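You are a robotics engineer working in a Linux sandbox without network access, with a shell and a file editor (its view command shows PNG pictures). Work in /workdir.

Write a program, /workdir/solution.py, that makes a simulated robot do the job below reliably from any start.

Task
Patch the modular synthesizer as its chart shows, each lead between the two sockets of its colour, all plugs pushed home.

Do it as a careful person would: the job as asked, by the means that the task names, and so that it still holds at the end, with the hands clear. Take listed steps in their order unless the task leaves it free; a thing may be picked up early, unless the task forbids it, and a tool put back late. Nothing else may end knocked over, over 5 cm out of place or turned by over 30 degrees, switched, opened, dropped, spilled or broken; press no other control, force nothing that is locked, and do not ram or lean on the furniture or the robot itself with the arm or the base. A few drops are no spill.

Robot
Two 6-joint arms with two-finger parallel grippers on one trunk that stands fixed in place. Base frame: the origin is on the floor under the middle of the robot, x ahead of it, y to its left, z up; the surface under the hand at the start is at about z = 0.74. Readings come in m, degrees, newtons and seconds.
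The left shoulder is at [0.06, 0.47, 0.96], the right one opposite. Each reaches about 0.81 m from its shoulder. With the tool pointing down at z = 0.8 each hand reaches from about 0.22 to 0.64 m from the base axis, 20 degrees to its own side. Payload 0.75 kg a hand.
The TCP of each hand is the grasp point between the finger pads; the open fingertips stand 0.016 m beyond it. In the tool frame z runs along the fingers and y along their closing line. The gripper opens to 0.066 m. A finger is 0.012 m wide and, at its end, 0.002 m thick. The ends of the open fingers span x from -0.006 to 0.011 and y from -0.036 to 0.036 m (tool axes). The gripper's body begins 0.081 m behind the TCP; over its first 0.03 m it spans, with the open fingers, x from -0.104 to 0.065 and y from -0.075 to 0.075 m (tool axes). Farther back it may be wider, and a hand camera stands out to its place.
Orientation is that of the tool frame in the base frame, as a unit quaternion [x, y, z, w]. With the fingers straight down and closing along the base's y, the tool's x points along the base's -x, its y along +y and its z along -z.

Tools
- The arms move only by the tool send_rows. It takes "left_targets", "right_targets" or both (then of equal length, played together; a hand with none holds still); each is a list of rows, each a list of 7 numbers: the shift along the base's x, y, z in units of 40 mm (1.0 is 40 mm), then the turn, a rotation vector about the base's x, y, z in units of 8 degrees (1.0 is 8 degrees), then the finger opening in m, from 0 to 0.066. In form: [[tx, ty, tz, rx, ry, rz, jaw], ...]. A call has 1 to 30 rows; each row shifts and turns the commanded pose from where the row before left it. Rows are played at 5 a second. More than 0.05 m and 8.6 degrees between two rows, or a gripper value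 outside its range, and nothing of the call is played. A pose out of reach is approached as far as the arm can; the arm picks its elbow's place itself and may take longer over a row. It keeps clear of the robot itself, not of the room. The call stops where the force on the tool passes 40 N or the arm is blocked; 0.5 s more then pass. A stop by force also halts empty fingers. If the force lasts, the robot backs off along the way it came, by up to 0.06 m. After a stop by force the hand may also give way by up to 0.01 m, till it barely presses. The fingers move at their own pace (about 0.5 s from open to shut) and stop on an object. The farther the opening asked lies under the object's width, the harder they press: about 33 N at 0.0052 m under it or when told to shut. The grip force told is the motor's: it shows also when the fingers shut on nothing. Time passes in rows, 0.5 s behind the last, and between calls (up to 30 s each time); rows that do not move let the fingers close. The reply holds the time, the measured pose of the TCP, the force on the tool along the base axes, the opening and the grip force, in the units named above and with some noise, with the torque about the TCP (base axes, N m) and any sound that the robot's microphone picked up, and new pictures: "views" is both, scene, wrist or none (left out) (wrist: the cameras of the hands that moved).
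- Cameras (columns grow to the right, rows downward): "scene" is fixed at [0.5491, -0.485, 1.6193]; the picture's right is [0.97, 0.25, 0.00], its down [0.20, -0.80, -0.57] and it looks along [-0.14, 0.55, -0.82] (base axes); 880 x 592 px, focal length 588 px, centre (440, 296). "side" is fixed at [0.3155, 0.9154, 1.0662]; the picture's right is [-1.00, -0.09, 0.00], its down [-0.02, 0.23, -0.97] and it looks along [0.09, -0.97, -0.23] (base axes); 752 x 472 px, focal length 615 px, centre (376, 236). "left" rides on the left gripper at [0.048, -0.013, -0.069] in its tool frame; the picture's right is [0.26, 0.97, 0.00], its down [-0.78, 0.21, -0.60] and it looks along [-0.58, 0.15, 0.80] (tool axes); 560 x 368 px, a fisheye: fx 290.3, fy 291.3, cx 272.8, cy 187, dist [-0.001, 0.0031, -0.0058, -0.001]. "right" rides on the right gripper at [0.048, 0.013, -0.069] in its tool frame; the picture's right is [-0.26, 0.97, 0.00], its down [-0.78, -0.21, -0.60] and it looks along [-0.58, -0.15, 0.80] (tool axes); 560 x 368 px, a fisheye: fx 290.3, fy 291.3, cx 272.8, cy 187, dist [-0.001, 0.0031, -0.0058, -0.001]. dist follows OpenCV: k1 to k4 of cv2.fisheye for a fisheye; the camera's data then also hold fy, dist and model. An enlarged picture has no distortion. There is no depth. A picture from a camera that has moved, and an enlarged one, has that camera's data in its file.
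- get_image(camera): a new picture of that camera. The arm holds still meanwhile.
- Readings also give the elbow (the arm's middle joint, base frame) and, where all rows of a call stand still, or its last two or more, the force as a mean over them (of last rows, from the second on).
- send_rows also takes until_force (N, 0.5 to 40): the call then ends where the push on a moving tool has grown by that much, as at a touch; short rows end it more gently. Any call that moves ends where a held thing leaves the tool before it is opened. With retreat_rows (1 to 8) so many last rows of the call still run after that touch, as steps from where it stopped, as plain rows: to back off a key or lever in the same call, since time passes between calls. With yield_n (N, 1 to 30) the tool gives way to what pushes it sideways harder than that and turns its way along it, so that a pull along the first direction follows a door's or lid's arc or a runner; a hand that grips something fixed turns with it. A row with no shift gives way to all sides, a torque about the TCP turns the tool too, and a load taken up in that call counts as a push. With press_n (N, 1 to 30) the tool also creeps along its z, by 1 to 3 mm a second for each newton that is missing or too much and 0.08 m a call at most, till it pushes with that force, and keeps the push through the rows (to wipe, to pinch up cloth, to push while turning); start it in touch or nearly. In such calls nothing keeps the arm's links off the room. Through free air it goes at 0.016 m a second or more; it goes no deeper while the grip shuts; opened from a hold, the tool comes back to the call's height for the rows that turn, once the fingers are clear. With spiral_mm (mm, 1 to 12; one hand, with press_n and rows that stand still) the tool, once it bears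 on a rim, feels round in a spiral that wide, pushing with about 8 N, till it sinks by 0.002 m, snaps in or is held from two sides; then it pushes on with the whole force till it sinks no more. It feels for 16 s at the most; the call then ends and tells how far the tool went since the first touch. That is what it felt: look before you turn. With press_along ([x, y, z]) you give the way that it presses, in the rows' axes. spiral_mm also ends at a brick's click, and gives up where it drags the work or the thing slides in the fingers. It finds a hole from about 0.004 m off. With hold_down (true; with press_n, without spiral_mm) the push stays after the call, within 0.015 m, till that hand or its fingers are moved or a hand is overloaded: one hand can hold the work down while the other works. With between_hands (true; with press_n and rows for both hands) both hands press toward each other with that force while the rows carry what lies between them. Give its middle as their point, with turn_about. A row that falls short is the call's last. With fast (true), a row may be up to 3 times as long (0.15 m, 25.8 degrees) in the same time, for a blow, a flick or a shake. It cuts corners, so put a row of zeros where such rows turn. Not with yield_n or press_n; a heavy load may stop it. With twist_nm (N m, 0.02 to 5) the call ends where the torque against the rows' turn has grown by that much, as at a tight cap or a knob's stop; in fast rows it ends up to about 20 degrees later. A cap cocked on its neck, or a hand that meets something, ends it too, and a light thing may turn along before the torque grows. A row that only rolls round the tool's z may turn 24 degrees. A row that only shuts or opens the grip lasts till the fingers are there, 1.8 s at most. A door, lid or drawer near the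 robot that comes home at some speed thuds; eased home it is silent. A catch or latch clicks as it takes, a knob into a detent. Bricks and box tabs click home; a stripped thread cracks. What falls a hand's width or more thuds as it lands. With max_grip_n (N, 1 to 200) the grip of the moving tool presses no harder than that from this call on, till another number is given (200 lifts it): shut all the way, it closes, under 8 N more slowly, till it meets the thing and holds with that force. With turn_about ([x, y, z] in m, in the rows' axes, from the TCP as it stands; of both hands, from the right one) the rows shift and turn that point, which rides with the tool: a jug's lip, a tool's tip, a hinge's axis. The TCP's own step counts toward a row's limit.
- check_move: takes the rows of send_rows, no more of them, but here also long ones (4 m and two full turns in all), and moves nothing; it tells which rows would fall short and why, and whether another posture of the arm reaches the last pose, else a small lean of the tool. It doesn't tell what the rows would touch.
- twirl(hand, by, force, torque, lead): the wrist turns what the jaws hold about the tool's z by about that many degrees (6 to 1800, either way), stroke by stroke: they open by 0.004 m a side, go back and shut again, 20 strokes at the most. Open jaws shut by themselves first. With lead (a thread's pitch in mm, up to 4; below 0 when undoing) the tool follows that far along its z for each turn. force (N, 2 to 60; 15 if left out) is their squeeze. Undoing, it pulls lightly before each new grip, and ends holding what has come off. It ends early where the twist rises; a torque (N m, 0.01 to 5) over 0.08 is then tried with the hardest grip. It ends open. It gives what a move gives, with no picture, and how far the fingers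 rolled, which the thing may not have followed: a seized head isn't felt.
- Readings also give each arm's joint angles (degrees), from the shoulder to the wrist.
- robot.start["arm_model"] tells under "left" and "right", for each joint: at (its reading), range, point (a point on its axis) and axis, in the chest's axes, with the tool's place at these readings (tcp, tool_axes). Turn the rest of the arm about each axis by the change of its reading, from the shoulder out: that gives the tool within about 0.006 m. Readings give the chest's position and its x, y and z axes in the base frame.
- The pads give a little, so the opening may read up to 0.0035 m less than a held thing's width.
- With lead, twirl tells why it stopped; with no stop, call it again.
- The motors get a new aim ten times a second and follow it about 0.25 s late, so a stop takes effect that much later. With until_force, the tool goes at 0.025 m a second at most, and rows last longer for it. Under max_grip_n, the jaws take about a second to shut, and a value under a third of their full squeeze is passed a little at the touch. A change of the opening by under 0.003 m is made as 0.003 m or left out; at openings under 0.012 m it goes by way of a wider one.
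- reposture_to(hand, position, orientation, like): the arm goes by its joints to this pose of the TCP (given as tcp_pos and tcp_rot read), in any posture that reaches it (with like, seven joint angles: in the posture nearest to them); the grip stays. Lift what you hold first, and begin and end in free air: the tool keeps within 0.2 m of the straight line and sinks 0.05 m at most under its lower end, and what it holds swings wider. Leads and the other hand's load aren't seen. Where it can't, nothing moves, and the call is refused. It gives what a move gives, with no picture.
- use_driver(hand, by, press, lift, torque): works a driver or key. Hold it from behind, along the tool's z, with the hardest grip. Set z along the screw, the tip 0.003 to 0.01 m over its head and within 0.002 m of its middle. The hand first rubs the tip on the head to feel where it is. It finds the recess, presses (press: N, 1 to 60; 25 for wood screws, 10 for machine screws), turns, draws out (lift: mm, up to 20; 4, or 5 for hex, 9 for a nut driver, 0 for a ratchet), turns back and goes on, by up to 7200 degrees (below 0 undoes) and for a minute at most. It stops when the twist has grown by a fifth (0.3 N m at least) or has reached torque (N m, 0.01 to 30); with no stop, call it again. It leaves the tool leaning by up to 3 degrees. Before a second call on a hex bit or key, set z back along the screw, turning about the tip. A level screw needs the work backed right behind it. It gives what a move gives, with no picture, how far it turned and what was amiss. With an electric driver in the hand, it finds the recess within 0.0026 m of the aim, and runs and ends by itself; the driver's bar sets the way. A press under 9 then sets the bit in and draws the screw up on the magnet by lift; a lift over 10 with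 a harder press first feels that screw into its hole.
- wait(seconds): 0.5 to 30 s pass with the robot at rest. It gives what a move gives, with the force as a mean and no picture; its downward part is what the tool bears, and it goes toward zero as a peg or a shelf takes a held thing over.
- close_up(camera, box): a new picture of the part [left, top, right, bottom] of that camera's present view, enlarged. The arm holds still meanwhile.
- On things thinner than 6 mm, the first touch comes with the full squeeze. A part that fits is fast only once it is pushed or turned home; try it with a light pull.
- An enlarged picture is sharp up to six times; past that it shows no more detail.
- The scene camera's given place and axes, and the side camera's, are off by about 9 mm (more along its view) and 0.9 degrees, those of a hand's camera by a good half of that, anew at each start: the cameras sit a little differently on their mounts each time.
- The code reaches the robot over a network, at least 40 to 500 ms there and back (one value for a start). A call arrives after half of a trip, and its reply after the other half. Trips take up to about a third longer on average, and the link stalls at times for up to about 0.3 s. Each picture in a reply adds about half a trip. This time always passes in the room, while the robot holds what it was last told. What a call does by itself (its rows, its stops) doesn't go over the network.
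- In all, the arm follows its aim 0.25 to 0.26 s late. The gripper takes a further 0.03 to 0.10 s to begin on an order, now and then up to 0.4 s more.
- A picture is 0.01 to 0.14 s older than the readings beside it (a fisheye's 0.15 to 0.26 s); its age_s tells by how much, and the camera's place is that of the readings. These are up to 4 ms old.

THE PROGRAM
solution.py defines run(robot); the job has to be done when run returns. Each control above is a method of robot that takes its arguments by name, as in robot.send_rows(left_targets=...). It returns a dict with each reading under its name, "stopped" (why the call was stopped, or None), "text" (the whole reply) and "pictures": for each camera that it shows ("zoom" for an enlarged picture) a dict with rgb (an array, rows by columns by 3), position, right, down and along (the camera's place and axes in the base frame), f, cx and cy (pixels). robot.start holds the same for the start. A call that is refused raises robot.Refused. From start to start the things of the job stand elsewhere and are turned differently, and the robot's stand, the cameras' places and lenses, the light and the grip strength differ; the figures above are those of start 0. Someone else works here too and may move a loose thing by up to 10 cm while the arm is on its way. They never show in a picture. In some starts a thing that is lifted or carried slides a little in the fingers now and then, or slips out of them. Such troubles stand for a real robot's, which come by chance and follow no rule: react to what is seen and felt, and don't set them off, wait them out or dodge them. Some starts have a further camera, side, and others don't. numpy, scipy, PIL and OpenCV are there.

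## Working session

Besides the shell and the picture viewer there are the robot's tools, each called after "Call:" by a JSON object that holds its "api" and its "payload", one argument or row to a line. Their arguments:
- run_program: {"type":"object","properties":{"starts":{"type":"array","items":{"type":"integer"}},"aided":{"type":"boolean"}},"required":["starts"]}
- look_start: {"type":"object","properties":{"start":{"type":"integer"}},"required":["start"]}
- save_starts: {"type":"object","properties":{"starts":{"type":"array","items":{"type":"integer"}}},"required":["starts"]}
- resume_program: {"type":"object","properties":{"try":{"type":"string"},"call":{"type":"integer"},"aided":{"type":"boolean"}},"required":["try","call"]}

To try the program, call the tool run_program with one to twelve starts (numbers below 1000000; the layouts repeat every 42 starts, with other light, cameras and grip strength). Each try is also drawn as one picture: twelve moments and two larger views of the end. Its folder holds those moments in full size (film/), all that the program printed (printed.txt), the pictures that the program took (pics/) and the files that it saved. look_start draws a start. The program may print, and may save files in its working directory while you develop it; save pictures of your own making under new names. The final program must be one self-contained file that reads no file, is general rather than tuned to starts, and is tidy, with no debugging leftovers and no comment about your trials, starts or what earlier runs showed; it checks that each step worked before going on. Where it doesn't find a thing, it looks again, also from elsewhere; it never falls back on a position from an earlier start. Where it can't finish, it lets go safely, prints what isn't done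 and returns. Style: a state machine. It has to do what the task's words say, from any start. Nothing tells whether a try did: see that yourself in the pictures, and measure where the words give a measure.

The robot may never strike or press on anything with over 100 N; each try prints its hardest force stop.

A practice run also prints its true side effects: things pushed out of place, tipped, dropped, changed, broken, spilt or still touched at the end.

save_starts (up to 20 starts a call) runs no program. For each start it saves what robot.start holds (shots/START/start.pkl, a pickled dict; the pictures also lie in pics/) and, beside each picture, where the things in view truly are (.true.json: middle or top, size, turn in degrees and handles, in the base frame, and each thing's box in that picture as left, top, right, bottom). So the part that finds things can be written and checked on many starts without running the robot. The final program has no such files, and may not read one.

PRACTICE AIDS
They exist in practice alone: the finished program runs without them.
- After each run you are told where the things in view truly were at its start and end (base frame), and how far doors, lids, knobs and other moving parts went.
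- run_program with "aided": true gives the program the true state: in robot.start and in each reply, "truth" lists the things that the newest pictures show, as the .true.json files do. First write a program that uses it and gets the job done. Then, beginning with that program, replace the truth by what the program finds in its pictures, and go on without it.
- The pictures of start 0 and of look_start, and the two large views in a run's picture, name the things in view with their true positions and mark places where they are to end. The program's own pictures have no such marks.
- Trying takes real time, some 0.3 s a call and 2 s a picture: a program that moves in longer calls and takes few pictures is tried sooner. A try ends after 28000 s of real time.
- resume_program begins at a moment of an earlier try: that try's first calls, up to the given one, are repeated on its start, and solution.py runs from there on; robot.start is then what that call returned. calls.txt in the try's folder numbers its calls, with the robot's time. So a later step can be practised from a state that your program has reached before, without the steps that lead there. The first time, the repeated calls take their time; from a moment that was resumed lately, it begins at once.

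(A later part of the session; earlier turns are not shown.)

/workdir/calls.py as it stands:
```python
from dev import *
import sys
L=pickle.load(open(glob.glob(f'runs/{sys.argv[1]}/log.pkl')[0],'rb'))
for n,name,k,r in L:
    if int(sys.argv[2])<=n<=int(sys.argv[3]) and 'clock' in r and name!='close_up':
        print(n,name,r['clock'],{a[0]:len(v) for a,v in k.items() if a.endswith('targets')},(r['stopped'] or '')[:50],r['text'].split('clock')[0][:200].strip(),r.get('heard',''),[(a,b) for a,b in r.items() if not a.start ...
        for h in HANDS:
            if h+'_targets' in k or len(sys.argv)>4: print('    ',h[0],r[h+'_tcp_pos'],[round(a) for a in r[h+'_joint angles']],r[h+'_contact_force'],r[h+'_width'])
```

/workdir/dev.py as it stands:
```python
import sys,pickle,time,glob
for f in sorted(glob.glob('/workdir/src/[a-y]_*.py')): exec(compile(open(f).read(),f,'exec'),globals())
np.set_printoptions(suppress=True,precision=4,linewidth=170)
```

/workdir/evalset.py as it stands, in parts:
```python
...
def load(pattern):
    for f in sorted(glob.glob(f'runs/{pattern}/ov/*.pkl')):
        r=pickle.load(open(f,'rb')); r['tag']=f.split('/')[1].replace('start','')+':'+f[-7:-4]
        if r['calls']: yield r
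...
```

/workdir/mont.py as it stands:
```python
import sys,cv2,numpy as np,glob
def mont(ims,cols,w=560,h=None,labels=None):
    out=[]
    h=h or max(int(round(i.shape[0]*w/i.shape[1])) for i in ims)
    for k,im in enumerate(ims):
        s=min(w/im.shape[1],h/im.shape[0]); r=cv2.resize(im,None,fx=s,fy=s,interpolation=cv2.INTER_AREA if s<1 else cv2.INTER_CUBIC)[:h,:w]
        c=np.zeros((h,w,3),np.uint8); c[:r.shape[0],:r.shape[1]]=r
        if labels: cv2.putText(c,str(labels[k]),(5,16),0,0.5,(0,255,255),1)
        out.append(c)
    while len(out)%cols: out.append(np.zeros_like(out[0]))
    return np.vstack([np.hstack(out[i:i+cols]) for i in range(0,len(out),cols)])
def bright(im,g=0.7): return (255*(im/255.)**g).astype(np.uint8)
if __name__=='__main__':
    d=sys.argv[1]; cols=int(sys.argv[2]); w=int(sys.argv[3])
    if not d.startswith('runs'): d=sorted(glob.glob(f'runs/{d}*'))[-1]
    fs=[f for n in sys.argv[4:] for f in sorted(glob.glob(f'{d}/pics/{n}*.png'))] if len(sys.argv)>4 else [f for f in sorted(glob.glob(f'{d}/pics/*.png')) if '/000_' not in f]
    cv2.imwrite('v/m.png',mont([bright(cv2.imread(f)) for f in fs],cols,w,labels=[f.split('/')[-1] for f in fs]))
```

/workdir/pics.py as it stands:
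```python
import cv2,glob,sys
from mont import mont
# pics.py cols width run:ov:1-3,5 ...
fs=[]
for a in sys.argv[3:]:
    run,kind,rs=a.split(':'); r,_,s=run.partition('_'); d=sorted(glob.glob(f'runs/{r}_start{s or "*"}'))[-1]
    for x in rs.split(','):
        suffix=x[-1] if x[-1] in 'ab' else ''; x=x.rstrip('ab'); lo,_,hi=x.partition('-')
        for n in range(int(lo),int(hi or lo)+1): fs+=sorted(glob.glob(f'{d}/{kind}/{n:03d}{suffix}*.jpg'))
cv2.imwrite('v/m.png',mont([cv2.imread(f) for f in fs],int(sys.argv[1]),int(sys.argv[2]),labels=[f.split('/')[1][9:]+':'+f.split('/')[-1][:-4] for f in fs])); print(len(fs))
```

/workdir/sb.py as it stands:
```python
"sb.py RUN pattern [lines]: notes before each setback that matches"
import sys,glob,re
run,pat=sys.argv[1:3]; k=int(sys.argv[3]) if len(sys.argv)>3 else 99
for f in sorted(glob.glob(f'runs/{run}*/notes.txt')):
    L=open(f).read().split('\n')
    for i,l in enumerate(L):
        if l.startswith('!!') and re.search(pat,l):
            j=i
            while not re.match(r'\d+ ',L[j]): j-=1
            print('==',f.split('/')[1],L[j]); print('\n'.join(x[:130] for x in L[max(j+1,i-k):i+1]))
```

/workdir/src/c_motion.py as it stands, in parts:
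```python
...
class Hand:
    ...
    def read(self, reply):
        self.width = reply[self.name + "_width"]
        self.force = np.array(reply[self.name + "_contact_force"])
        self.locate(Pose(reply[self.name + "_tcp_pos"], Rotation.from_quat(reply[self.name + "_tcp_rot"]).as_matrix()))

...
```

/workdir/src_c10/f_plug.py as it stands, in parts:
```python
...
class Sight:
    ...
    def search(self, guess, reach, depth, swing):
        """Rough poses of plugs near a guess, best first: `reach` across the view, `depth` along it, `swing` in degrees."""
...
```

```bash
cd /workdir && cat > t59.py <<'EOF'
"all catches of a run: geometry and outcome"
import glob,re,sys,numpy as np
for f in sorted(glob.glob(f'runs/{sys.argv[1]}*/notes.txt')):
    for blk in re.split(r'\n(?=\d+ )',open(f).read()):
        h=blk.split('\n')[0].split()
        if h[1]!='catch': continue
        m=re.search(r'catch (\S+) \[(.*?)\] \[(.*?)\] (\S+) (\S+)',blk); o=re.search(r'(\d+) hanging off by \[(.*?)\] \[(.*?)\] (\S+)',blk)
        T=re.findall(r'(\d+) take 0.0 \[(.*?)\] (\S+)',blk); e=re.search(r'!! \d+ catch: (.*)',blk); w=re.search(r'width (\S+)',blk)
        if len(sys.argv)>2 and not e: continue
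        if not o: print(f[5:16],h[0],h[2][:4],e and e[1]); continue
        ax=np.array(o[3].split(),float); hd=np.radians(float(m[4])); fw=np.array([np.cos(hd),np.sin(hd),0]); lf=np.array([-np.sin(hd),np.cos(hd),0])
        side='L' if 'left' in blk else 'R'
        print(f[14:16],h[0],h[2][:3],side,f'ln{float(m[5]):.0f} tf{np.degrees(ax@fw):.0f} tl{np.degrees(ax@lf):.0f} p{T[0][0] if T else o[1]}',' '.join('['+' '.join(f'{float(v):.0f}' for v in t[1].split())+']' for t in T),w[1] if w else '',('!!'+e[1][-28:]) if e else '')
EOF
python3 t59.py 033
```

```text
16 54 pin R ln30 tf-4 tl-1 p20 [1 -0 1] 12.6 
16 173 pur L ln30 tf-1 tl-6 p68 [16 7 -7] [13 4 -3] [16 -4 -3]  !!d does not get at the barrel
16 192 pur L ln30 tf-2 tl-5 p77 [16 2 -2] [20 -1 -4]  !!ft hand cannot reach its aim
16 209 pur L ln30 tf3 tl-4 p85 [16 10 -2] [15 12 -1] [10 5 6]  !!d does not get at the barrel
16 231 pur L ln30 tf4 tl-4 p94 [20 10 -6] [16 11 2] [16 2 4]  !!d does not get at the barrel
16 279 whi L ln34 tf0 tl4 p113 [-4 4 1] [6 -3 7] [3 3 -1] 12.6 
16 400 ora R ln30 tf5 tl-2 p157 [1 -3 1] 12.8 
21 65 whi L ln30 tf4 tl5 p23 [4 2 -1] [-0 -1 1] 12.5 
21 197 pur R ln30 tf-6 tl-3 p72 [-2 -1 -2] 12.2 
21 323 ora R ln30 tf-7 tl-1 p116 [0 -2 -1] 12.5 
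21 431 red L ln30 tf2 tl-5 p153 [15 1 -6] [14 9 -2] [11 -4 2]  !!d does not get at the barrel
21 450 red L ln30 tf3 tl-4 p161 [17 6 -9] [12 13 -3] [6 -1 2]  !!d does not get at the barrel
21 470 red L ln30 tf-1 tl-6 p172 [4 2 -2] [5 8 -8] [-2 1 -0] 12.2 
21 588 yel L ln30 tf-5 tl-1 p212 [7 3 4] [6 4 -3] [1 2 0] 12.5 
21 699 blu L ln30 tf-4 tl-2 p253 [-1 2 2] [2 -3 -2] [1 -0 2] 12.8 
21 810 pin R ln30 tf-6 tl-2 p291 [2 1 -0] 12.2 
22 60 pur R ln30 tf2 tl-5 p20 [3 -1 1] [1 1 1] 12.6 
22 171 whi R ln30 tf3 tl3 p63 [2 0 1] 12.6 
22 286 pin R ln30 tf-1 tl-5 p98 [1 1 3] [-0 -3 -3] [-1 1 0] 12.6 
22 419 ora R ln30 tf-1 tl5 p140   !!ht hand cannot reach its aim
22 433 ora R ln30 tf-2 tl4 p146   !!ht hand cannot reach its aim
22 449 ora R ln30 tf5 tl4 p160 [-1 -0 -4] [0 -1 -3] [0 2 -0] 12.6 
22 552 red L ln30 tf2 tl-1 p193 [17 -3 -9] [20 -7 -4] [16 0 -2]  !!d does not get at the barrel
22 571 red L ln30 tf4 tl3 p203 [4 -2 1] [-0 2 0] 0.0 !! left hand missed the barrel
22 594 red L ln30 tf2 tl0 p211 [20 2 -4] [16 -2 0] [14 -6 -1]  !!d does not get at the barrel
22 615 red L ln30 tf-4 tl1 p223 [13 12 0] [5 14 8] [4 16 11]  !!d does not get at the barrel
22 663 red L ln30 tf-0 tl-3 p236 [1 1 -1] 12.6 
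22 779 yel L ln30 tf-4 tl-4 p276 [5 9 2] [-0 6 -1] [0 6 -2]  !!d does not get at the barrel
22 800 yel L ln30 tf-2 tl-4 p284 [10 11 -2] [4 10 -0] [4 6 0] 12.6 
22 919 blu L ln34 tf-3 tl-4 p329 [6 7 -0] [2 4 1] [2 1 0] 12.6 
22 988 blu L ln34 tf14 tl4 p360 [4 1 -8] [6 2 -5] [3 5 -2] 12.6 
23 60 whi L ln30 tf-4 tl-2 p20 [3 7 0] [-1 7 1] [-3 2 9]  !!d does not get at the barrel
23 79 whi L ln30 tf-3 tl-1 p28 [9 4 -1] [1 1 5] [2 8 -3]  !!d does not get at the barrel
23 98 whi L ln30 tf-5 tl1 p36 [-1 -2 1] 12.7 
23 232 pur R ln30 tf1 tl-5 p89 [-0 0 -3] [1 -0 1] 12.7 
23 346 pin R ln30 tf2 tl-5 p132 [3 -1 1] [1 -0 1] 12.7 
24 70 pur L ln30 tf6 tl1 p26 [4 2 -1] [-2 -2 2] 12.3 
24 186 whi R ln34 tf-2 tl5 p67 [4 -3 0] [3 -1 -0] [4 0 -2] 12.6 
24 327 pin R ln30 tf-5 tl1 p111 [1 0 2] [2 -2 0] [1 -2 2] 12.6 
24 435 ora R ln30 tf-2 tl6 p151 [28 -1 -12] [12 -8 3] [0 1 0] 0.0 !!right hand missed the barrel
24 456 ora R ln30 tf-1 tl3 p164 [-3 1 -5] [5 -3 -3] [5 1 -3] 12.6 
24 576 red L ln30 tf3 tl-4 p203 [3 -1 2] [2 1 0] [2 1 -1] 12.6 
24 672 yel L ln30 tf-0 tl5 p236 [4 -0 3] [3 0 0] [1 0 1] 12.6 
24 781 blu L ln30 tf-3 tl-5 p275 [-4 11 -1] [-6 12 -3] [-10 3 3]  !!d does not get at the barrel
24 800 blu L ln30 tf-2 tl-6 p283 [11 4 -1] [19 -2 2]  !!ft hand cannot reach its aim
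24 816 blu L ln30 tf2 tl-5 p290 [21 12 -8] [-14 14 -3] [2 1 1] 0.0 !! left hand missed the barrel
24 837 blu L ln30 tf0 tl-7 p299 [7 5 -0] [10 8 -5] [1 8 -2]  !!d does not get at the barrel
24 879 blu L ln30 tf-2 tl-4 p312 [3 2 -2] [1 4 -0] [-2 5 1] 12.6 
25 60 whi L ln30 tf-4 tl2 p20 [4 3 1] [-1 -1 0] 12.8 
25 194 pur R ln30 tf-2 tl-4 p72 [3 3 2] [1 0 1] 12.5 
25 290 pin R ln30 tf-2 tl-4 p106 [1 -0 0] 12.8 
25 436 ora R ln30 tf-5 tl2 p161 [3 -4 3] [0 2 1] 12.3 
25 541 red L ln30 tf4 tl3 p198 [3 1 2] [-1 0 -0] 12.8 
25 666 yel L ln30 tf-4 tl-4 p242 [3 4 -0] [4 1 1] [3 1 1] 11.4 
25 695 yel L ln30 tf9 tl15 p248   !!ft hand cannot reach its aim
25 710 yel L ln30 tf13 tl16 p257 [-1 -2 1] 12.5 
25 812 blu L ln30 tf-3 tl3 p293 [0 -0 -0] 12.5 
26 54 pur R ln30 tf-6 tl1 p21 [1 -8 3] [-4 -8 1] [-4 0 6]  !!d does not get at the barrel
26 72 pur R ln30 tf9 tl-14 p25   !!hanging plug is out of sight
26 84 pur R ln30 tf-10 tl-8 p37 [-0 -1 1] 12.3 
26 209 whi R ln30 tf6 tl2 p83 [-1 -0 2] [5 -1 4] [4 -1 3] 12.6 
26 309 pin R ln30 tf-0 tl-4 p118 [2 -1 2] [-1 0 -1] 12.6 
26 422 ora R ln30 tf1 tl6 p157 [19 -3 -10] [20 -7 -8] [9 -2 4]  !!d does not get at the barrel
26 441 ora R ln30 tf5 tl3 p167 [13 -10 -12] [5 -12 -3] [2 -17 -2]  !!d does not get at the barrel
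26 465 ora R ln30 tf-2 tl7 p177 [12 -6 -3] [-10 -11 -4] [-13 -12 -0]  !!d does not get at the barrel
26 488 ora R ln30 tf-5 tl8 p186 [-2 -2 -0] 12.3 
26 593 red L ln30 tf3 tl-3 p222 [30 2 -9] [0 0 2] [1 1 1] 0.0 !! left hand missed the barrel
26 616 red L ln30 tf-5 tl-7 p233 [-15 16 1] [2 -2 2] [-5 5 1] 12.3 
26 677 red L ln30 tf5 tl14 p257 [5 18 -5] [2 -1 1] 0.0 !! left hand missed the barrel
26 698 red L ln30 tf1 tl12 p265 [0 13 -2] [-2 9 2] [-6 14 1]  !!d does not get at the barrel
26 739 red L ln30 tf4 tl11 p278 [16 -1 -6] [4 9 -0] [-0 -2 1] 9.5 !! left hand missed the barrel
26 760 red L ln30 tf2 tl13 p286 [17 5 -9] [1 -1 0] 12.6 
26 851 yel L ln30 tf-3 tl-4 p318 [2 14 -1] [-7 12 0] [-7 10 -5]  !!d does not get at the barrel
26 872 yel L ln30 tf-4 tl-4 p329 [9 11 -0] [5 7 1] [2 1 3] 12.6 
26 980 blu R ln30 tf-3 tl3 p366 [4 -6 3] [-4 -8 2] [-4 -6 -4]  !!d does not get at the barrel
27 57 whi L ln30 tf-4 tl-2 p20 [7 6 1] [3 9 1] [1 5 -0] 12.5 
27 154 pur R ln30 tf-0 tl-5 p54 [-1 2 4] [3 -5 2] [-2 4 -8]  !!d does not get at the barrel
27 173 pur R ln30 tf1 tl-5 p62 [2 -0 2] [0 -2 0] 12.3 
27 277 pin R ln30 tf-0 tl-7 p99 [4 -1 1] [2 -10 1] [-2 1 2] 12.5 
27 398 ora R ln30 tf-6 tl5 p144 [2 -4 1] [2 1 -0] [1 -0 -1] 12.5 
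27 509 red L ln30 tf-0 tl-6 p182 [22 4 -2] [21 1 -3] [0 1 1] 0.0 !! left hand missed the barrel
27 530 red L ln30 tf-2 tl-5 p191 [19 8 -2] [1 1 -0] 10.1 !! left hand missed the barrel
27 552 red L ln30 tf-0 tl-5 p198 [17 4 -11] [2 -1 1] [0 1 -0] 0.0 !! left hand missed the barrel
27 573 red L ln30 tf-2 tl-4 p206 [18 -0 -7] [2 0 2] [-11 9 4]  !!d does not get at the barrel
27 613 red L ln30 tf2 tl-3 p221 [17 16 -7] [15 10 -5] [0 8 5]  !!d does not get at the barrel
27 634 red L ln30 tf1 tl-5 p230 [21 10 -9] [16 10 -3] [10 10 2]  !!d does not get at the barrel
27 655 red L ln30 tf-3 tl-4 p238 [6 3 2] [4 2 0] [3 -1 -3] 12.5 
27 766 yel L ln30 tf-3 tl-4 p278 [16 13 -10] [0 13 3] [-6 3 -2]  !!d does not get at the barrel
27 787 yel L ln30 tf-5 tl-4 p287 [7 12 2] [3 3 -3] [4 7 -5]  !!d does not get at the barrel
27 808 yel L ln30 tf-2 tl-5 p297 [10 13 -8] [-2 9 1] [0 4 -4]  !!d does not get at the barrel
27 833 yel L ln30 tf-2 tl-5 p307 [12 15 0] [-7 10 -6] [-10 15 -8]  !!d does not get at the barrel
28 60 whi L ln30 tf4 tl6 p21 [2 -1 -1] [0 2 -1] 12.5 
28 131 whi L ln30 tf5 tl4 p53 [6 -1 1] [1 -0 2] [0 -0 2] 12.5 
28 233 pur R ln34 tf-1 tl-5 p89 [2 -3 1] 12.5 
28 327 pin R ln30 tf-4 tl-4 p121 [-0 3 -0] 12.2 
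28 454 ora R ln30 tf-5 tl2 p167 [0 -1 -2] 12.5 
28 575 red L ln30 tf1 tl-5 p210 [14 -2 -4] [19 -7 -4] [14 2 4]  !!d does not get at the barrel
28 594 red L ln30 tf1 tl-5 p218 [21 2 -7] [16 4 -1] [19 -8 -2]  !!d does not get at the barrel
28 613 red L ln30 tf3 tl-4 p226 [19 0 -12] [1 1 -0] 0.0 !! left hand missed the barrel
28 631 red L ln30 tf1 tl-9 p234 [20 -12 -7] [0 0 -2] 0.0 !! left hand missed the barrel
28 673 red R ln30 tf8 tl6 p242   !! hanging plug cannot be seen
28 679 red R ln30 tf4 tl-2 p244   !! hanging plug cannot be seen
28 684 red L ln30 tf6 tl-1 p251 [-1 1 -0] 12.5 
28 782 yel L ln30 tf-6 tl-1 p284 [3 6 3] [9 -2 -6] [0 2 2] 12.2 
28 897 blu L ln30 tf-3 tl-4 p325 [5 1 2] [3 1 0] [1 -0 -2] 12.5 
29 80 whi L ln34 tf3 tl5 p32 [3 2 3] [-1 -0 -1] 12.6 
29 204 pur R ln34 tf1 tl-7 p81 [0 -1 4] [2 -2 2] [1 -1 2] 12.6 
29 302 pin R ln30 tf1 tl-6 p115 [2 3 1] 12.6 
29 440 ora R ln30 tf-2 tl6 p164   !!ht hand cannot reach its aim
29 454 ora R ln30 tf-1 tl5 p176 [-7 -15 5] [1 1 0] 12.6 
29 564 red L ln30 tf3 tl-5 p214 [22 4 -16] [23 5 -7] [15 6 2]  !!d does not get at the barrel
29 583 red L ln30 tf-6 tl-5 p227 [19 5 -13] [0 0 1] 0.0 !! left hand missed the barrel
29 612 red L ln30 tf-2 tl-1 p236 [9 14 -11] [3 -1 0] [2 -0 0] 12.6 
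29 788 yel L ln30 tf-3 tl-5 p286 [3 -0 0] [-1 -1 -0] 12.3 !!ug sits askew in the fingers
29 809 yel L ln30 tf-3 tl6 p296 [13 13 -7] [5 13 2] [-2 10 4]  !!d does not get at the barrel
29 835 yel L ln30 tf0 tl6 p304 [18 13 -6] [9 14 1] [8 10 1]  !!d does not get at the barrel
49 54 pin R ln30 tf1 tl-5 p20 [2 -1 1] [-0 -0 0] 12.7 
49 135 pin R ln30 tf14 tl22 p52   !! hanging plug cannot be seen
49 144 pin R ln30 tf5 tl1 p62 [-0 2 -1] 12.7 
49 280 pur L ln30 tf-3 tl-4 p114 [4 5 -1] [-2 6 -3] [-4 5 0] 12.5 
49 393 whi L ln30 tf-0 tl4 p159 [3 4 4] [1 1 1] 12.7 
49 507 ora L ln34 tf-6 tl1 p200 [1 3 2] [0 -0 -0] 12.7 
49 615 red L ln30 tf4 tl4 p238 [3 1 -1] [-0 0 1] 12.7 
49 756 yel L ln30 tf3 tl6 p279 [2 3 1] [-0 1 1] 12.5 
49 907 blu L ln30 tf5 tl1 p330 [2 3 2] [2 -1 1] 12.5 
50 56 pur R ln30 tf-5 tl-1 p22 [4 -3 2] [-1 -0 1] 12.5 
50 161 whi R ln30 tf7 tl5 p64 [-0 -1 3] [4 1 2] [-0 0 -3] 12.5 
50 261 pin R ln30 tf-2 tl4 p97 [2 -1 -1] [-1 -1 0] 12.0 !!ug sits askew in the fingers
50 280 pin R ln30 tf-1 tl0 p105 [-1 2 -2] [-0 -1 -2] [13 -6 8]  !!d does not get at the barrel
50 302 pin R ln30 tf-0 tl-1 p113 [1 -4 1] [1 -1 1] 12.7 
50 408 ora R ln30 tf3 tl4 p152 [26 0 -11] [16 -6 -3] [-0 -0 1] 0.0 !!right hand missed the barrel
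50 430 ora R ln30 tf1 tl6 p160 [25 -5 -9] [13 -11 6] [-3 1 -2] 0.0 !!right hand missed the barrel
50 452 ora R ln30 tf4 tl4 p168 [11 -6 -2] [22 -9 -9] [15 6 1]  !!d does not get at the barrel
50 471 ora R ln30 tf4 tl3 p178 [2 -15 -5] [0 1 0] 12.2 
50 579 red L ln30 tf4 tl4 p213 [4 0 -1] [0 -0 -0] 12.7 
50 685 yel L ln30 tf1 tl8 p251 [4 1 -0] [6 -11 0] [-1 5 -0] 10.8 
50 822 ora R ln30 tf16 tl4 p303 [0 2 0] 12.5 
50 925 blu L ln34 tf-2 tl-5 p340 [1 1 -1] 12.5 
```

```bash
cd /workdir && python3 sb.py 033 'cannot reach' 4 | cut -c1-150 | head -90; python3 pics.py 4 420 033_27:pk:185,193,209,224 033_22:pk:141,196
```

```text
== 033_start16 192 catch purple t=357 real=550
    75 watch [-1.7 -0.9 0.5] 1.06
    76 watch [-0.42 -0.02 -0.10] 1.04
    77 take 0.0 [16.2 2.5 -2.4] 0.93
    78 take 0.0 [20.4 -0.7 -3.8] 0.99
!! 207 catch: the left hand cannot reach its aim
== 033_start22 419 catch orange t=767 real=1250
   141 watch [0.00 0.00 0.00] 1.32
   142 watch [3.7 0.3 2.0] 1.30
   143 watch [2.4 1.0 2.7] 1.33
   144 watch [-0.14 0.21 0.75] 1.33
!! 431 catch: the right hand cannot reach its aim
== 033_start22 433 catch orange t=806 real=1319
   148 watch [0.59 0.93 1.24] 1.21
   149 watch [1.9 -0.1 -1.1] 1.20
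   150 watch [1.3 0.1 -0.9] 1.22
   151 watch [0.77 0.25 -0.42] 1.21
!! 447 catch: the right hand cannot reach its aim
== 033_start23 420 push_home pink t=802 real=1235
   156 push 17 [-1.6 -1.9 4.8] 0
   156 push 21 [-1.3 -1.6 0.3] 1
!! 424 push_home: the right hand cannot reach its aim
== 033_start23 429 push_home pink t=819 real=1254
!! 431 push_home: the right hand cannot reach its aim
== 033_start23 436 push_home pink t=826 real=1260
!! 438 push_home: the right hand cannot reach its aim
== 033_start23 443 push_home pink t=834 real=1267
!! 445 push_home: the right hand cannot reach its aim
== 033_start23 450 push_home pink t=841 real=1273
!! 452 push_home: the right hand cannot reach its aim
== 033_start23 457 push_home pink t=848 real=1281
!! 459 push_home: the right hand cannot reach its aim
== 033_start23 464 push_home pink t=855 real=1288
!! 466 push_home: the right hand cannot reach its aim
== 033_start23 471 push_home pink t=862 real=1293
!! 473 push_home: the right hand cannot reach its aim
== 033_start23 477 push_home pink t=868 real=1300
!! 479 push_home: the right hand cannot reach its aim
== 033_start23 483 push_home pink t=874 real=1306
!! 485 push_home: the right hand cannot reach its aim
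== 033_start24 800 catch blue t=1344 real=2277
   281 watch [-0.33 -0.05 -0.42] 1.08
   282 watch [-0.66 0.09 -1.23] 1.05
   283 take 0.0 [11.2 3.9 -1.0] 0.30
   284 take 0.0 [19.4 -2.2 2.5] 1.16
!! 814 catch: the left hand cannot reach its aim
== 033_start25 349 find_hole pink t=607 real=958
   133 held right [14.6 -0.3 20.5] 38.8 0.43 12.8
   133 tip [-0.7 -0.5 -7.2] rings 3.4 panel [-0.7 0.2 1.7]
   134 held right [14.8 -0.3 20.2] 40.3 0.39 12.8
   134 tip [-0.6 -0.6 -8.5] rings 3.4 panel [-0.37 0.22 1.25]
!! 373 find_hole: the right hand cannot reach its aim
== 033_start25 695 catch yellow t=1180 real=1908
   248 hanging off by [-9.5 24.8 9.9] [0.30 0.09 -0.95] 1.03
   249 watch [0.00 0.00 0.00] 0.93
   250 watch [-0.72 -0.62 -0.53] 0.89
   251 watch [-0.45 -0.43 -0.41] 0.91
!! 708 catch: the left hand cannot reach its aim
== 033_start26 645 find_hole red t=1188 real=1988
   250 held left [19.4 0.4 23.3] 48.7 0.33 12.6
   250 tip [-0.85 -0.45 -0.54] rings 0.8 panel [0.3 1.0 1.4]
   251 held left [19.6 0.5 23.4] 50.9 0.38 12.6
   251 tip [-0.76 -0.34 -0.69] rings 1.0 panel [0.2 1.1 1.7]
!! 673 find_hole: the left hand cannot reach its aim
== 033_start28 81 find_hole white t=180 real=276
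    44 held left [18.0 -0.2 23.3] 45.5 0.15 12.5
    44 tip [1.9 -0.4 0.1] rings 2.4 panel [3.4 2.4 3.2]
    45 held left [18.2 -0.2 23.2] 46.1 0.17 12.5
    45 tip [-1.6 1.5 4.5] rings 2.8 panel [3.4 2.2 3.3]
!! 123 find_hole: the left hand cannot reach its aim
== 033_start29 440 catch orange t=692 real=1163
   165 watch [0.00 0.00 0.00] 1.24
   166 watch [-2.7 -0.6 -2.9] 1.28
   167 watch [-1.8 -0.5 -3.6] 1.26
   168 watch [1.5 0.4 -0.1] 1.24
!! 452 catch: the right hand cannot reach its aim
== 033_start50 532 pick orange t=974 real=1581
   193 lying [292 -165 747 -91.4 77.4]
   193 pick right barrel 4.4 inserter right ((4, 2), (2, 1))
   194 take 55.0 [-8.3 2.1 -53.8] 1.17
   195 take 20.0 [2.4 -0.1 -19.9] 1.18
!! 542 pick: the right hand cannot reach its aim
10
```

View /workdir/v/m.png

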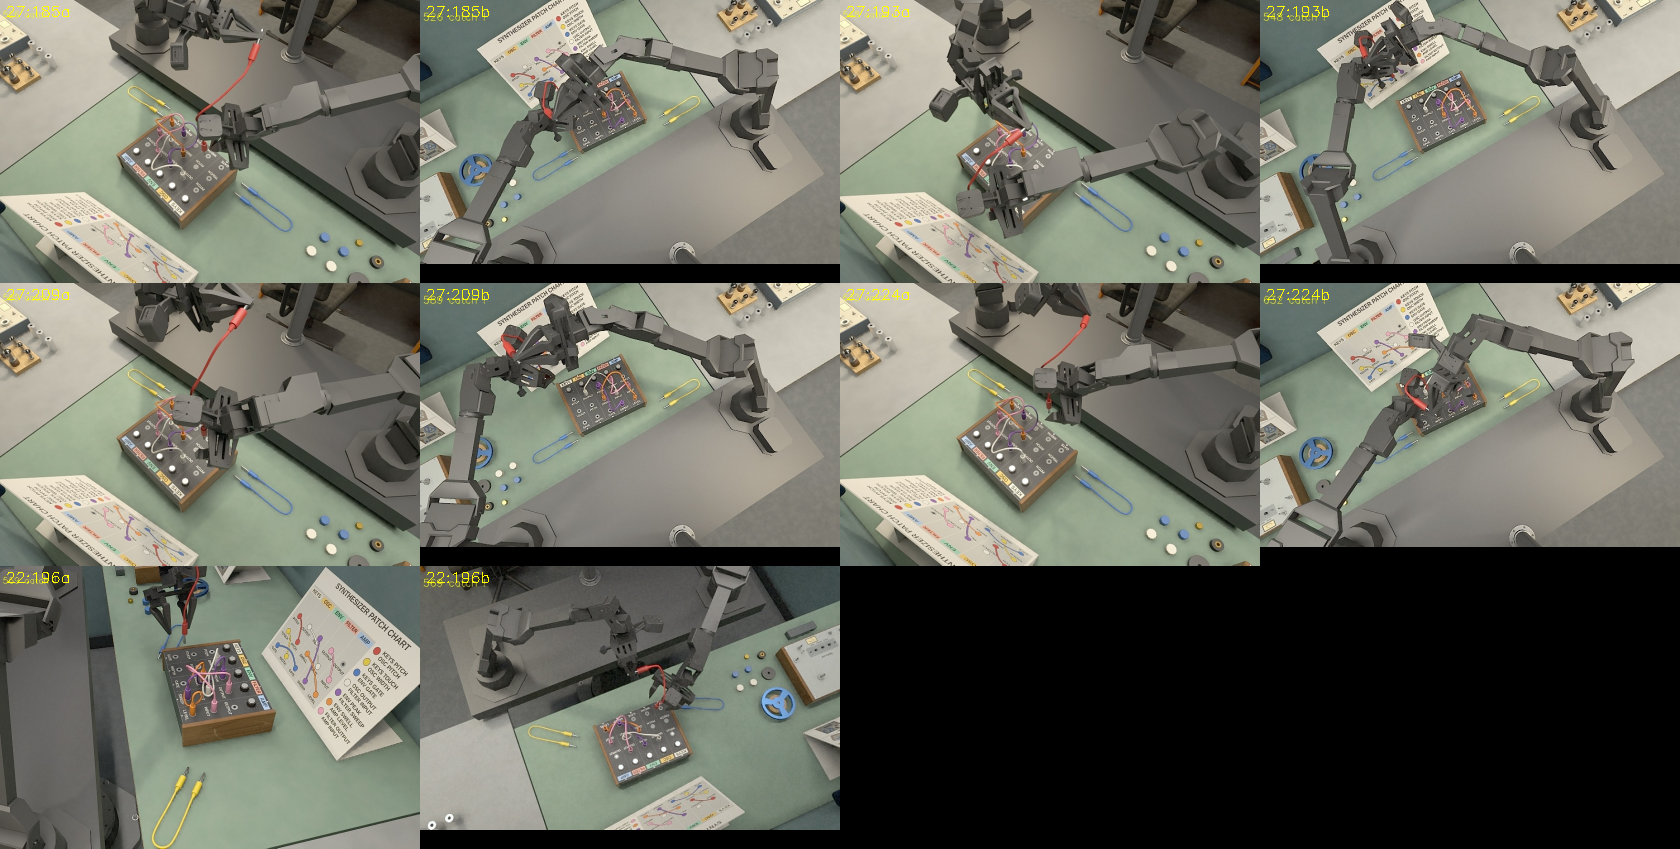

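```bash
cd /workdir && python3 calls.py 033_start23 420 431; python3 calls.py 033_start22 429 432; python3 calls.py 033_start29 450 453;  python3 calls.py 033_start25 370 374; python3 calls.py 033_start26 671 674; python3 calls.py 033_start28 120 124; sed -n '/^81 find_hole/,/^!! 123/p' runs/033_start28/notes.txt | cut -c1-110;  sed -n '/^349 find_hole/,/^!! 373/p' runs/033_start25/notes.txt | cut -c1-110
```

```text
421 send_rows 807.3 {'r': 17}    []
     r [0.3908, -0.1414, 0.8476] [43, 18, 0, 118, 24, 12, -23] [7.5, 8.4, 0.1] 0.0127
422 send_rows 811.6 {'r': 17}   snap []
     r [0.3911, -0.1416, 0.8431] [43, 18, 0, 119, 27, 10, -27] [1.5, 1.9, 13.3] 0.0127
423 send_rows 813.0 {'r': 3}    []
     r [0.3909, -0.1412, 0.8433] [43, 18, 0, 119, 27, 11, -26] [4.1, 5.1, -1.4] 0.0127
424 send_rows 814.3 {'r': 1}    []
     r [0.3914, -0.1421, 0.8432] [43, 18, 0, 119, 25, 11, -24] [2.4, 1.5, -3.6] 0.0257
427 send_rows 816.4 {'l': 1}    []
     l [0.3237, 0.3255, 1.0283] [29, -13, 0, 110, -1, 79, 33] [0.5, -1.9, -1.2] 0.026
428 send_rows 818.0 {'l': 4}    []
     l [0.3247, 0.3228, 1.0586] [30, -13, 0, 105, -1, 85, 33] [1.9, -0.2, -5.6] 0.026
429 send_rows 819.0 {'r': 1}    []
     r [0.3912, -0.1422, 0.8434] [43, 18, 0, 119, 25, 11, -24] [2.3, 1.4, -2.3] 0.0257
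430 send_rows 820.4 {'r': 3}    []
     r [0.3911, -0.1422, 0.8434] [43, 18, 0, 119, 25, 11, -24] [2.3, 1.1, -3.3] 0.0257
431 send_rows 821.5 {'r': 1}    []
     r [0.3911, -0.1422, 0.8435] [43, 18, 0, 119, 25, 11, -24] [2.5, 2.0, -3.2] 0.0257
430 wait 806.0 {}    [('stops so far', '1, the hardest at 40 N')]
451 wait 729.5 {}    []
370 send_rows 625.0 {'r': 5}    []
     r [0.4023, -0.1501, 0.8659] [41, 15, 0, 118, 20, 12, -18] [3.0, 1.5, 4.4] 0.0128
372 send_rows 626.5 {'r': 3}    []
     r [0.4029, -0.1499, 0.8643] [41, 15, 0, 119, 21, 11, -19] [-5.2, -7.3, 18.3] 0.0128
672 send_rows 1209.9 {'l': 3}    []
     l [0.4151, -0.061, 0.8717] [56, 39, 0, 80, 7, 17, -11] [-0.8, 2.7, 8.5] 0.0126
120 send_rows 216.3 {'l': 5}    []
     l [0.3981, -0.0367, 0.8747] [56, 33, 0, 90, 9, 11, -13] [0.2, 2.3, 9.4] 0.0125
122 send_rows 218.0 {'l': 3}    []
     l [0.395, -0.0357, 0.8793] [56, 32, 0, 90, 9, 12, -13] [8.3, -12.6, -6.8] 0.0125
81 find_hole white t=180 real=276
    25 held left [14.3 -0.1 26.6] 30.6 0.27 12.5
    25 tip [-3.8 -0.7 14.2] rings 3.3 panel [2.5 1.4 2.9]
    26 held left [14.3 -0.0 26.6] 30.6 0.33 12.5
    26 tip [0.7 -0.3 10.9] rings 3.2 panel [2.7 1.7 2.6]
    27 held left [14.6 -0.1 26.4] 31.7 0.21 12.5
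    27 tip [0.00 -0.64 -0.29] rings 2.9 panel [2.8 1.7 3.1]
    28 held left [15.2 -0.2 25.8] 34.0 0.24 12.5
    28 tip [-0.04 -0.63 -0.21] rings 2.8 panel [2.8 1.6 3.3]
    29 held left [15.2 -0.3 25.7] 33.3 0.23 12.5
    29 tip [-0.8 1.4 -1.4] rings 3.2 panel [2.6 1.5 3.3]
    30 held left [15.1 -0.3 25.6] 33.1 0.22 12.5
    30 tip [-0.4 0.6 -5.0] rings 3.2 panel [2.6 1.7 3.3]
    31 held left [15.3 -0.3 25.4] 33.7 0.20 12.5
    31 tip [-0.3 0.7 -10.3] rings 3.3 panel [3.0 1.7 3.6]
    32 held left [15.7 -0.3 25.1] 34.8 0.18 12.5
    32 tip [-0.4 0.7 -10.6] rings 3.2 panel [3.1 1.7 3.3]
    33 held left [15.5 -0.3 25.3] 34.4 0.29 12.5
    33 tip [-0.8 0.9 1.8] rings 3.0 panel [2.7 1.6 3.4]
    34 held left [15.8 -0.3 25.2] 35.7 0.27 12.5
    34 tip [2.3 -0.2 0.8] rings 2.9 panel [3.1 1.6 3.3]
    35 held left [15.8 -0.2 25.3] 36.1 0.30 12.5
    35 tip [-2.0 1.9 5.0] rings 3.1 panel [2.5 1.6 3.2]
    36 held left [16.0 -0.3 25.1] 36.9 0.23 12.5
    36 tip [-0.08 -0.50 -0.70] rings 2.8 panel [3.1 2.1 3.3]
    37 held left [16.5 -0.3 24.7] 38.8 0.22 12.5
    37 tip [-0.02 -0.55 -0.73] rings 2.7 panel [3.1 1.9 3.4]
    38 held left [16.7 -0.3 24.7] 39.4 0.29 12.5
    38 tip [0.0 1.0 4.8] rings 3.0 panel [2.9 1.9 3.4]
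    39 held left [16.8 -0.3 24.5] 40.0 0.22 12.5
    39 tip [0.63 -0.24 -0.65] rings 2.8 panel [3.1 1.9 3.4]
    40 held left [17.0 -0.3 24.3] 41.3 0.20 12.5
    40 tip [0.63 -0.27 -0.74] rings 2.8 panel [3.3 1.9 3.2]
    41 held left [17.2 -0.2 24.2] 41.9 0.24 12.5
    41 tip [-1.2 1.6 1.0] rings 2.9 panel [3.2 2.0 3.4]
    42 held left [17.8 -0.2 23.4] 44.3 0.24 12.5
    42 tip [2.5 1.3 0.6] rings 2.4 panel [3.5 2.1 3.3]
    43 held left [17.9 -0.3 23.4] 44.7 0.13 12.5
    43 tip [0.1 2.2 2.1] rings 2.8 panel [3.0 2.3 3.1]
    44 held left [18.0 -0.2 23.3] 45.5 0.15 12.5
    44 tip [1.9 -0.4 0.1] rings 2.4 panel [3.4 2.4 3.2]
    45 held left [18.2 -0.2 23.2] 46.1 0.17 12.5
    45 tip [-1.6 1.5 4.5] rings 2.8 panel [3.4 2.2 3.3]
!! 123 find_hole: the left hand cannot reach its aim
349 find_hole pink t=607 real=958
   123 held right [11.6 -0.2 23.3] 24.8 0.51 12.5
   123 tip [0.7 -0.1 17.5] rings 3.8 panel [-0.59 0.15 0.81]
   124 held right [11.7 -0.2 23.3] 24.8 0.58 12.5
   124 tip [0.2 0.2 10.0] rings 3.4 panel [-0.81 0.21 0.70]
   125 held right [12.4 -0.2 22.7] 28.2 0.57 12.8
   125 tip [0.65 0.08 0.13] rings 2.9 panel [-0.42 0.01 1.08]
   126 held right [12.6 -0.2 22.6] 28.8 0.44 12.8
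   126 tip [-1.0 -0.8 -7.9] rings 2.8 panel [-0.7 0.0 1.3]
   127 held right [13.2 -0.1 22.0] 31.6 0.45 12.8
   127 tip [-0.9 -0.7 -8.1] rings 2.7 panel [-0.59 0.03 1.13]
   128 held right [13.0 -0.1 22.2] 30.2 0.59 12.8
   128 tip [1.0 0.7 7.5] rings 4.0 panel [-0.44 0.05 1.16]
   129 held right [13.5 -0.1 21.9] 33.2 0.52 12.8
   129 tip [-0.10 0.88 -0.24] rings 3.2 panel [-0.30 0.25 1.12]
   130 held right [13.7 -0.2 21.5] 34.4 0.46 12.8
   130 tip [-1.0 -0.7 -8.2] rings 2.8 panel [-0.6 -0.2 1.4]
   131 held right [14.1 -0.3 21.2] 36.4 0.47 12.8
   131 tip [-0.6 -0.6 -8.4] rings 2.8 panel [-0.4 0.1 1.3]
   132 held right [13.8 -0.3 21.4] 35.1 0.52 12.8
   132 tip [0.4 -1.0 2.7] rings 3.8 panel [-0.6 -0.0 1.6]
   133 held right [14.6 -0.3 20.5] 38.8 0.43 12.8
   133 tip [-0.7 -0.5 -7.2] rings 3.4 panel [-0.7 0.2 1.7]
   134 held right [14.8 -0.3 20.2] 40.3 0.39 12.8
   134 tip [-0.6 -0.6 -8.5] rings 3.4 panel [-0.37 0.22 1.25]
!! 373 find_hole: the right hand cannot reach its aim
```

```bash
cd /workdir && grep -n 'push_home white\|push_home' runs/033_start21/notes.txt | head -5; sed -n '/^[0-9]* insert white/,/^[0-9]* pick purple/p' runs/033_start21/notes.txt | cut -c1-120 | grep -v 'held\|watch\|take' | head -60; python3 - <<'EOF'
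import pickle
for s in (21,29,49,22,24):
    L=pickle.load(open(f'/workdir/runs/033_start{s}/log.pkl','rb'))
    print(s,[(n,r['heard']) for n,name,k,r in L if r.get('heard')])
EOF
```

```text
69:110 push_home white t=211 real=337
113:174 push_home white t=316 real=532
147:227 push_home purple t=423 real=681
178:269 push_home purple t=487 real=806
226:352 push_home orange t=652 real=1053
82 insert white t=181 real=270
    25 insert (3, 1) 0.0 heading -54.5 [200 -60.6 176] aside [0.00 0.00 0.00]
85 find_hole white t=189 real=282
    27 tip [0.3 -1.2 15.9] rings 3.9 panel [0.7 2.0 1.7]
    28 tip [-1.6 -1.0 12.0] rings 3.9 panel [0.6 2.3 1.6]
    29 tip [-0.4 0.6 -5.2] rings 3.5 panel [0.7 2.4 2.2]
    30 tip [-0.2 0.2 -10.1] rings 3.4 panel [0.9 2.3 2.1]
    31 tip [-0.2 0.0 -10.5] rings 3.3 panel [0.8 2.4 2.0]
    32 tip [-1.2 0.5 2.2] rings 3.8 panel [0.5 2.2 2.0]
    33 tip [-0.6 0.3 -5.1] rings 3.5 panel [0.6 1.9 2.2]
    34 tip [0.0 -0.0 -10.9] rings 3.3 panel [0.9 2.4 2.2]
    35 tip [-0.1 -0.1 -11.1] rings 3.1 panel [1.0 2.4 2.2]
    36 tip [-0.27 0.28 0.75] rings 3.7 panel [0.7 1.8 2.1]
    37 tip [-0.6 0.7 -7.3] rings 3.5 panel [0.5 2.4 2.1]
    38 tip [-0.5 0.4 -14.3] rings 3.3 panel [0.7 2.4 2.4]
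    39 cord at pin 0.00
110 push_home white t=211 real=337
    39 push 17 [-1.4 1.6 2.9] 0
    39 push 21 [-0.6 1.3 0.6] 1
121 hand_over white t=231 real=364
    41 pass 0.0 [412 77.3 1001] [0.78 0.34 0.53]
    42 seen off by [3.0 4.5 -0.7] 2.5
    46 width 12.5
137 insert white t=256 real=415
    47 insert (1, 0) 0.0 heading -50.7 [-262 162 88.9] aside [0.00 0.00 0.00]
!! 142 insert: stopped in row 2 (left hand): the force on the tool passed its limit at 40 N
144 recover white t=277 real=458
146 insert white t=280 real=462
    48 insert (1, 0) 0.0 heading -75.7 [-97.3 92.9 170] aside [-0.00 0.00 0.00]
151 find_hole white t=295 real=489
    50 tip [2.4 1.0 14.7] rings 3.3 panel [-2.3 -0.5 2.3]
    51 tip [-1.1 0.5 9.8] rings 2.9 panel [-2.5 -0.5 2.0]
    52 tip [0.69 -0.33 0.17] rings 2.6 panel [-1.8 -0.6 2.4]
    53 tip [0.59 -0.20 0.16] rings 2.3 panel [-2.0 -0.6 2.2]
    54 tip [-2.5 1.2 4.9] rings 2.8 panel [-2.1 -0.7 2.5]
    55 tip [-0.3 1.1 -4.4] rings 2.2 panel [-2.0 -0.6 2.4]
    56 tip [-0.2 1.1 -8.3] rings 2.1 panel [-1.8 -0.6 2.8]
    57 tip [-0.3 1.1 -8.3] rings 2.2 panel [-1.6 -0.5 2.6]
    58 tip [-0.3 0.5 1.9] rings 2.9 panel [-2.1 -0.8 2.5]
    59 tip [-0.2 0.9 -8.0] rings 2.4 panel [-2.0 -0.8 2.7]
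    60 tip [-0.4 1.2 -15.8] rings 2.1 panel [-1.8 -0.6 2.8]
    61 cord at pin 0.00
174 push_home white t=316 real=532
    61 push 17 [-1.6 3.1 1.6] 1
184 pick purple t=332 real=548
21 [(112, 'snap'), (175, 'snap'), (228, 'snap'), (271, 'snap'), (354, 'snap'), (391, 'snap'), (510, 'snap'), (559, 'snap'), (622, 'snap'), (659, 'snap'), (738, 'snap'), (776, 'snap'), (846, 'snap'), (885, 'snap')]
29 [(133, 'snap'), (182, 'snap'), (238, 'snap'), (279, 'snap'), (339, 'snap'), (404, 'snap'), (490, 'snap'), (527, 'snap'), (764, 'snap')]
49 [(190, 'snap'), (245, 'snap'), (326, 'snap'), (363, 'snap'), (428, 'snap'), (484, 'snap'), (540, 'snap'), (577, 'snap'), (648, 'snap'), (733, 'snap'), (793, 'snap'), (872, 'snap'), (937, 'snap'), (976, 'snap')]
22 [(91, 'snap'), (133, 'snap'), (205, 'snap'), (262, 'snap'), (321, 'snap'), (380, 'snap'), (488, 'snap'), (528, 'snap'), (693, 'snap'), (732, 'snap'), (834, 'snap'), (884, 'snap')]
24 [(112, 'snap'), (151, 'snap'), (222, 'snap'), (302, 'snap'), (362, 'snap'), (401, 'snap'), (500, 'snap'), (540, 'snap'), (610, 'snap'), (647, 'snap'), (710, 'snap'), (747, 'snap'), (918, 'snap'), (956, 'snap')]
```

```bash
cd /workdir && python3 calls.py 033_start21 132 150 both; ls runs/033_start21/pk | tr '\n' ' '; python3 pics.py 3 560 033_21:pk:40,48,62
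```

```text
132 send_rows 251.1 {'l': 3}    []
     l [0.3951, 0.0696, 0.9832] [72, 40, 0, 92, -102, 92, -19] [-0.8, 0.3, -1.2] 0.0287
     r [0.4296, 0.08, 1.0213] [52, 38, 0, 52, 16, 50, 18] [-6.3, -7.8, -1.0] 0.0049
134 send_rows 253.0 {'l': 2}    []
     l [0.3954, 0.07, 0.983] [72, 40, 0, 92, -102, 92, -19] [-2.6, 6.7, 0.0] 0.0125
     r [0.4301, 0.0799, 1.0213] [52, 38, 0, 52, 16, 50, 18] [-4.7, -8.0, -1.5] 0.0049
135 send_rows 254.1 {'r': 1}    []
     l [0.396, 0.0705, 0.9834] [72, 40, 0, 92, -102, 92, -19] [-1.3, 6.4, 1.0] 0.0125
     r [0.4291, 0.0807, 1.0215] [52, 38, 0, 52, 17, 50, 18] [-5.5, -7.1, -1.1] 0.0258
136 send_rows 255.9 {'r': 5}    []
     l [0.3961, 0.0704, 0.9836] [72, 40, 0, 92, -102, 92, -19] [-1.7, 5.0, 1.4] 0.0125
     r [0.4147, 0.0476, 1.0597] [51, 29, 0, 59, 17, 52, 17] [10.2, 12.8, 1.6] 0.0258
138 send_rows 261.1 {'r': 19}    []
     l [0.3963, 0.07, 0.9838] [72, 40, 0, 92, -102, 92, -19] [-0.6, 2.8, 1.5] 0.0125
     r [0.3304, -0.3223, 1.0362] [28, -14, 0, 110, 0, 77, 29] [7.0, 4.3, 1.6] 0.0258
139 send_rows 267.0 {'l': 21}    []
     l [0.4197, 0.1197, 0.9076] [60, 28, 0, 92, -53, 62, -14] [15.3, -29.0, -17.2] 0.0125
     r [0.3297, -0.3228, 1.0358] [28, -14, 0, 110, 0, 77, 29] [5.5, 4.2, 0.2] 0.0258
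140 send_rows 268.1 {'l': 21} stopped in row 2 (left hand): the force on the too   [('stops so far', '1, the hardest at 40 N')]
     l [0.4203, 0.119, 0.9074] [60, 28, 0, 92, -53, 61, -14] [-1.7, 4.6, -0.6] 0.0125
     r [0.3297, -0.3228, 1.0358] [28, -14, 0, 110, 0, 77, 30] [2.9, 1.4, 2.8] 0.0258
141 send_rows 272.7 {'l': 19}    [('stops so far', '1, the hardest at 40 N')]
     l [0.4553, 0.1224, 0.9563] [61, 29, 0, 91, -72, 67, -13] [-4.0, 9.2, 1.1] 0.0125
     r [0.3296, -0.3228, 1.0356] [28, -14, 0, 110, 0, 77, 30] [2.1, 0.9, 1.3] 0.0258
142 send_rows 277.2 {'l': 19}    [('stops so far', '1, the hardest at 40 N')]
     l [0.3981, 0.0712, 0.9842] [72, 40, 0, 93, -102, 91, -19] [0.4, 1.3, 4.8] 0.0125
     r [0.3294, -0.3229, 1.0357] [28, -14, 0, 110, 0, 77, 30] [-1.8, -0.7, -2.5] 0.0258
145 send_rows 278.9 {'r': 1}    [('stops so far', '1, the hardest at 40 N')]
     l [0.398, 0.0713, 0.984] [72, 40, 0, 93, -102, 91, -19] [0.1, 0.7, 3.3] 0.0125
     r [0.3294, -0.3229, 1.0358] [28, -14, 0, 110, 0, 77, 30] [-1.5, -0.3, -2.1] 0.0258
146 send_rows 280.4 {'r': 4}    [('stops so far', '1, the hardest at 40 N')]
     l [0.3979, 0.0713, 0.9837] [72, 40, 0, 93, -102, 91, -19] [0.4, 1.3, 3.9] 0.0125
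     r [0.3277, -0.3199, 1.0649] [29, -14, 0, 105, 0, 83, 29] [1.3, 0.8, -5.3] 0.0258
147 send_rows 282.1 {'r': 4}    [('stops so far', '1, the hardest at 40 N')]
     l [0.3979, 0.0713, 0.9834] [72, 40, 0, 93, -102, 91, -19] [-0.4, 0.8, 3.6] 0.0125
     r [0.3326, -0.319, 1.0166] [28, -12, 0, 111, 1, 75, 29] [0.7, 1.0, 4.2] 0.0258
148 send_rows 288.1 {'l': 21}    [('stops so far', '1, the hardest at 40 N')]
     l [0.4253, 0.1031, 0.9003] [60, 36, 0, 78, -46, 72, -28] [0.1, -2.2, -0.4] 0.0125
     r [0.3326, -0.3193, 1.0157] [28, -12, 0, 111, 1, 75, 29] [-0.8, 0.3, 2.3] 0.0258
149 send_rows 293.0 {'l': 21}    [('stops so far', '1, the hardest at 40 N')]
     l [0.4011, 0.0762, 0.9233] [45, 23, 0, 88, 12, 50, -36] [3.2, -4.6, 0.1] 0.0125
     r [0.3326, -0.3193, 1.0152] [28, -12, 0, 112, 1, 75, 29] [-2.5, -1.2, 1.4] 0.0258
040a.jpg 040b.jpg 048a.jpg 048b.jpg 062a.jpg 062b.jpg 081a.jpg 081b.jpg 096a.jpg 096b.jpg 101a.jpg 101b.jpg 124a.jpg 124b.jpg 136a.jpg 136b.jpg 156a.jpg 156b.jpg 164a.jpg 164b.jpg 182a.jpg 182b.jpg 200a.jpg 200b.jpg 222a.jpg 222b.jpg 234a.jpg 234b.jpg 263a.jpg 263b.jpg 275a.jpg 275b.jpg 300a.jpg 300b.jpg 312a.jpg 312b.jpg 6
```

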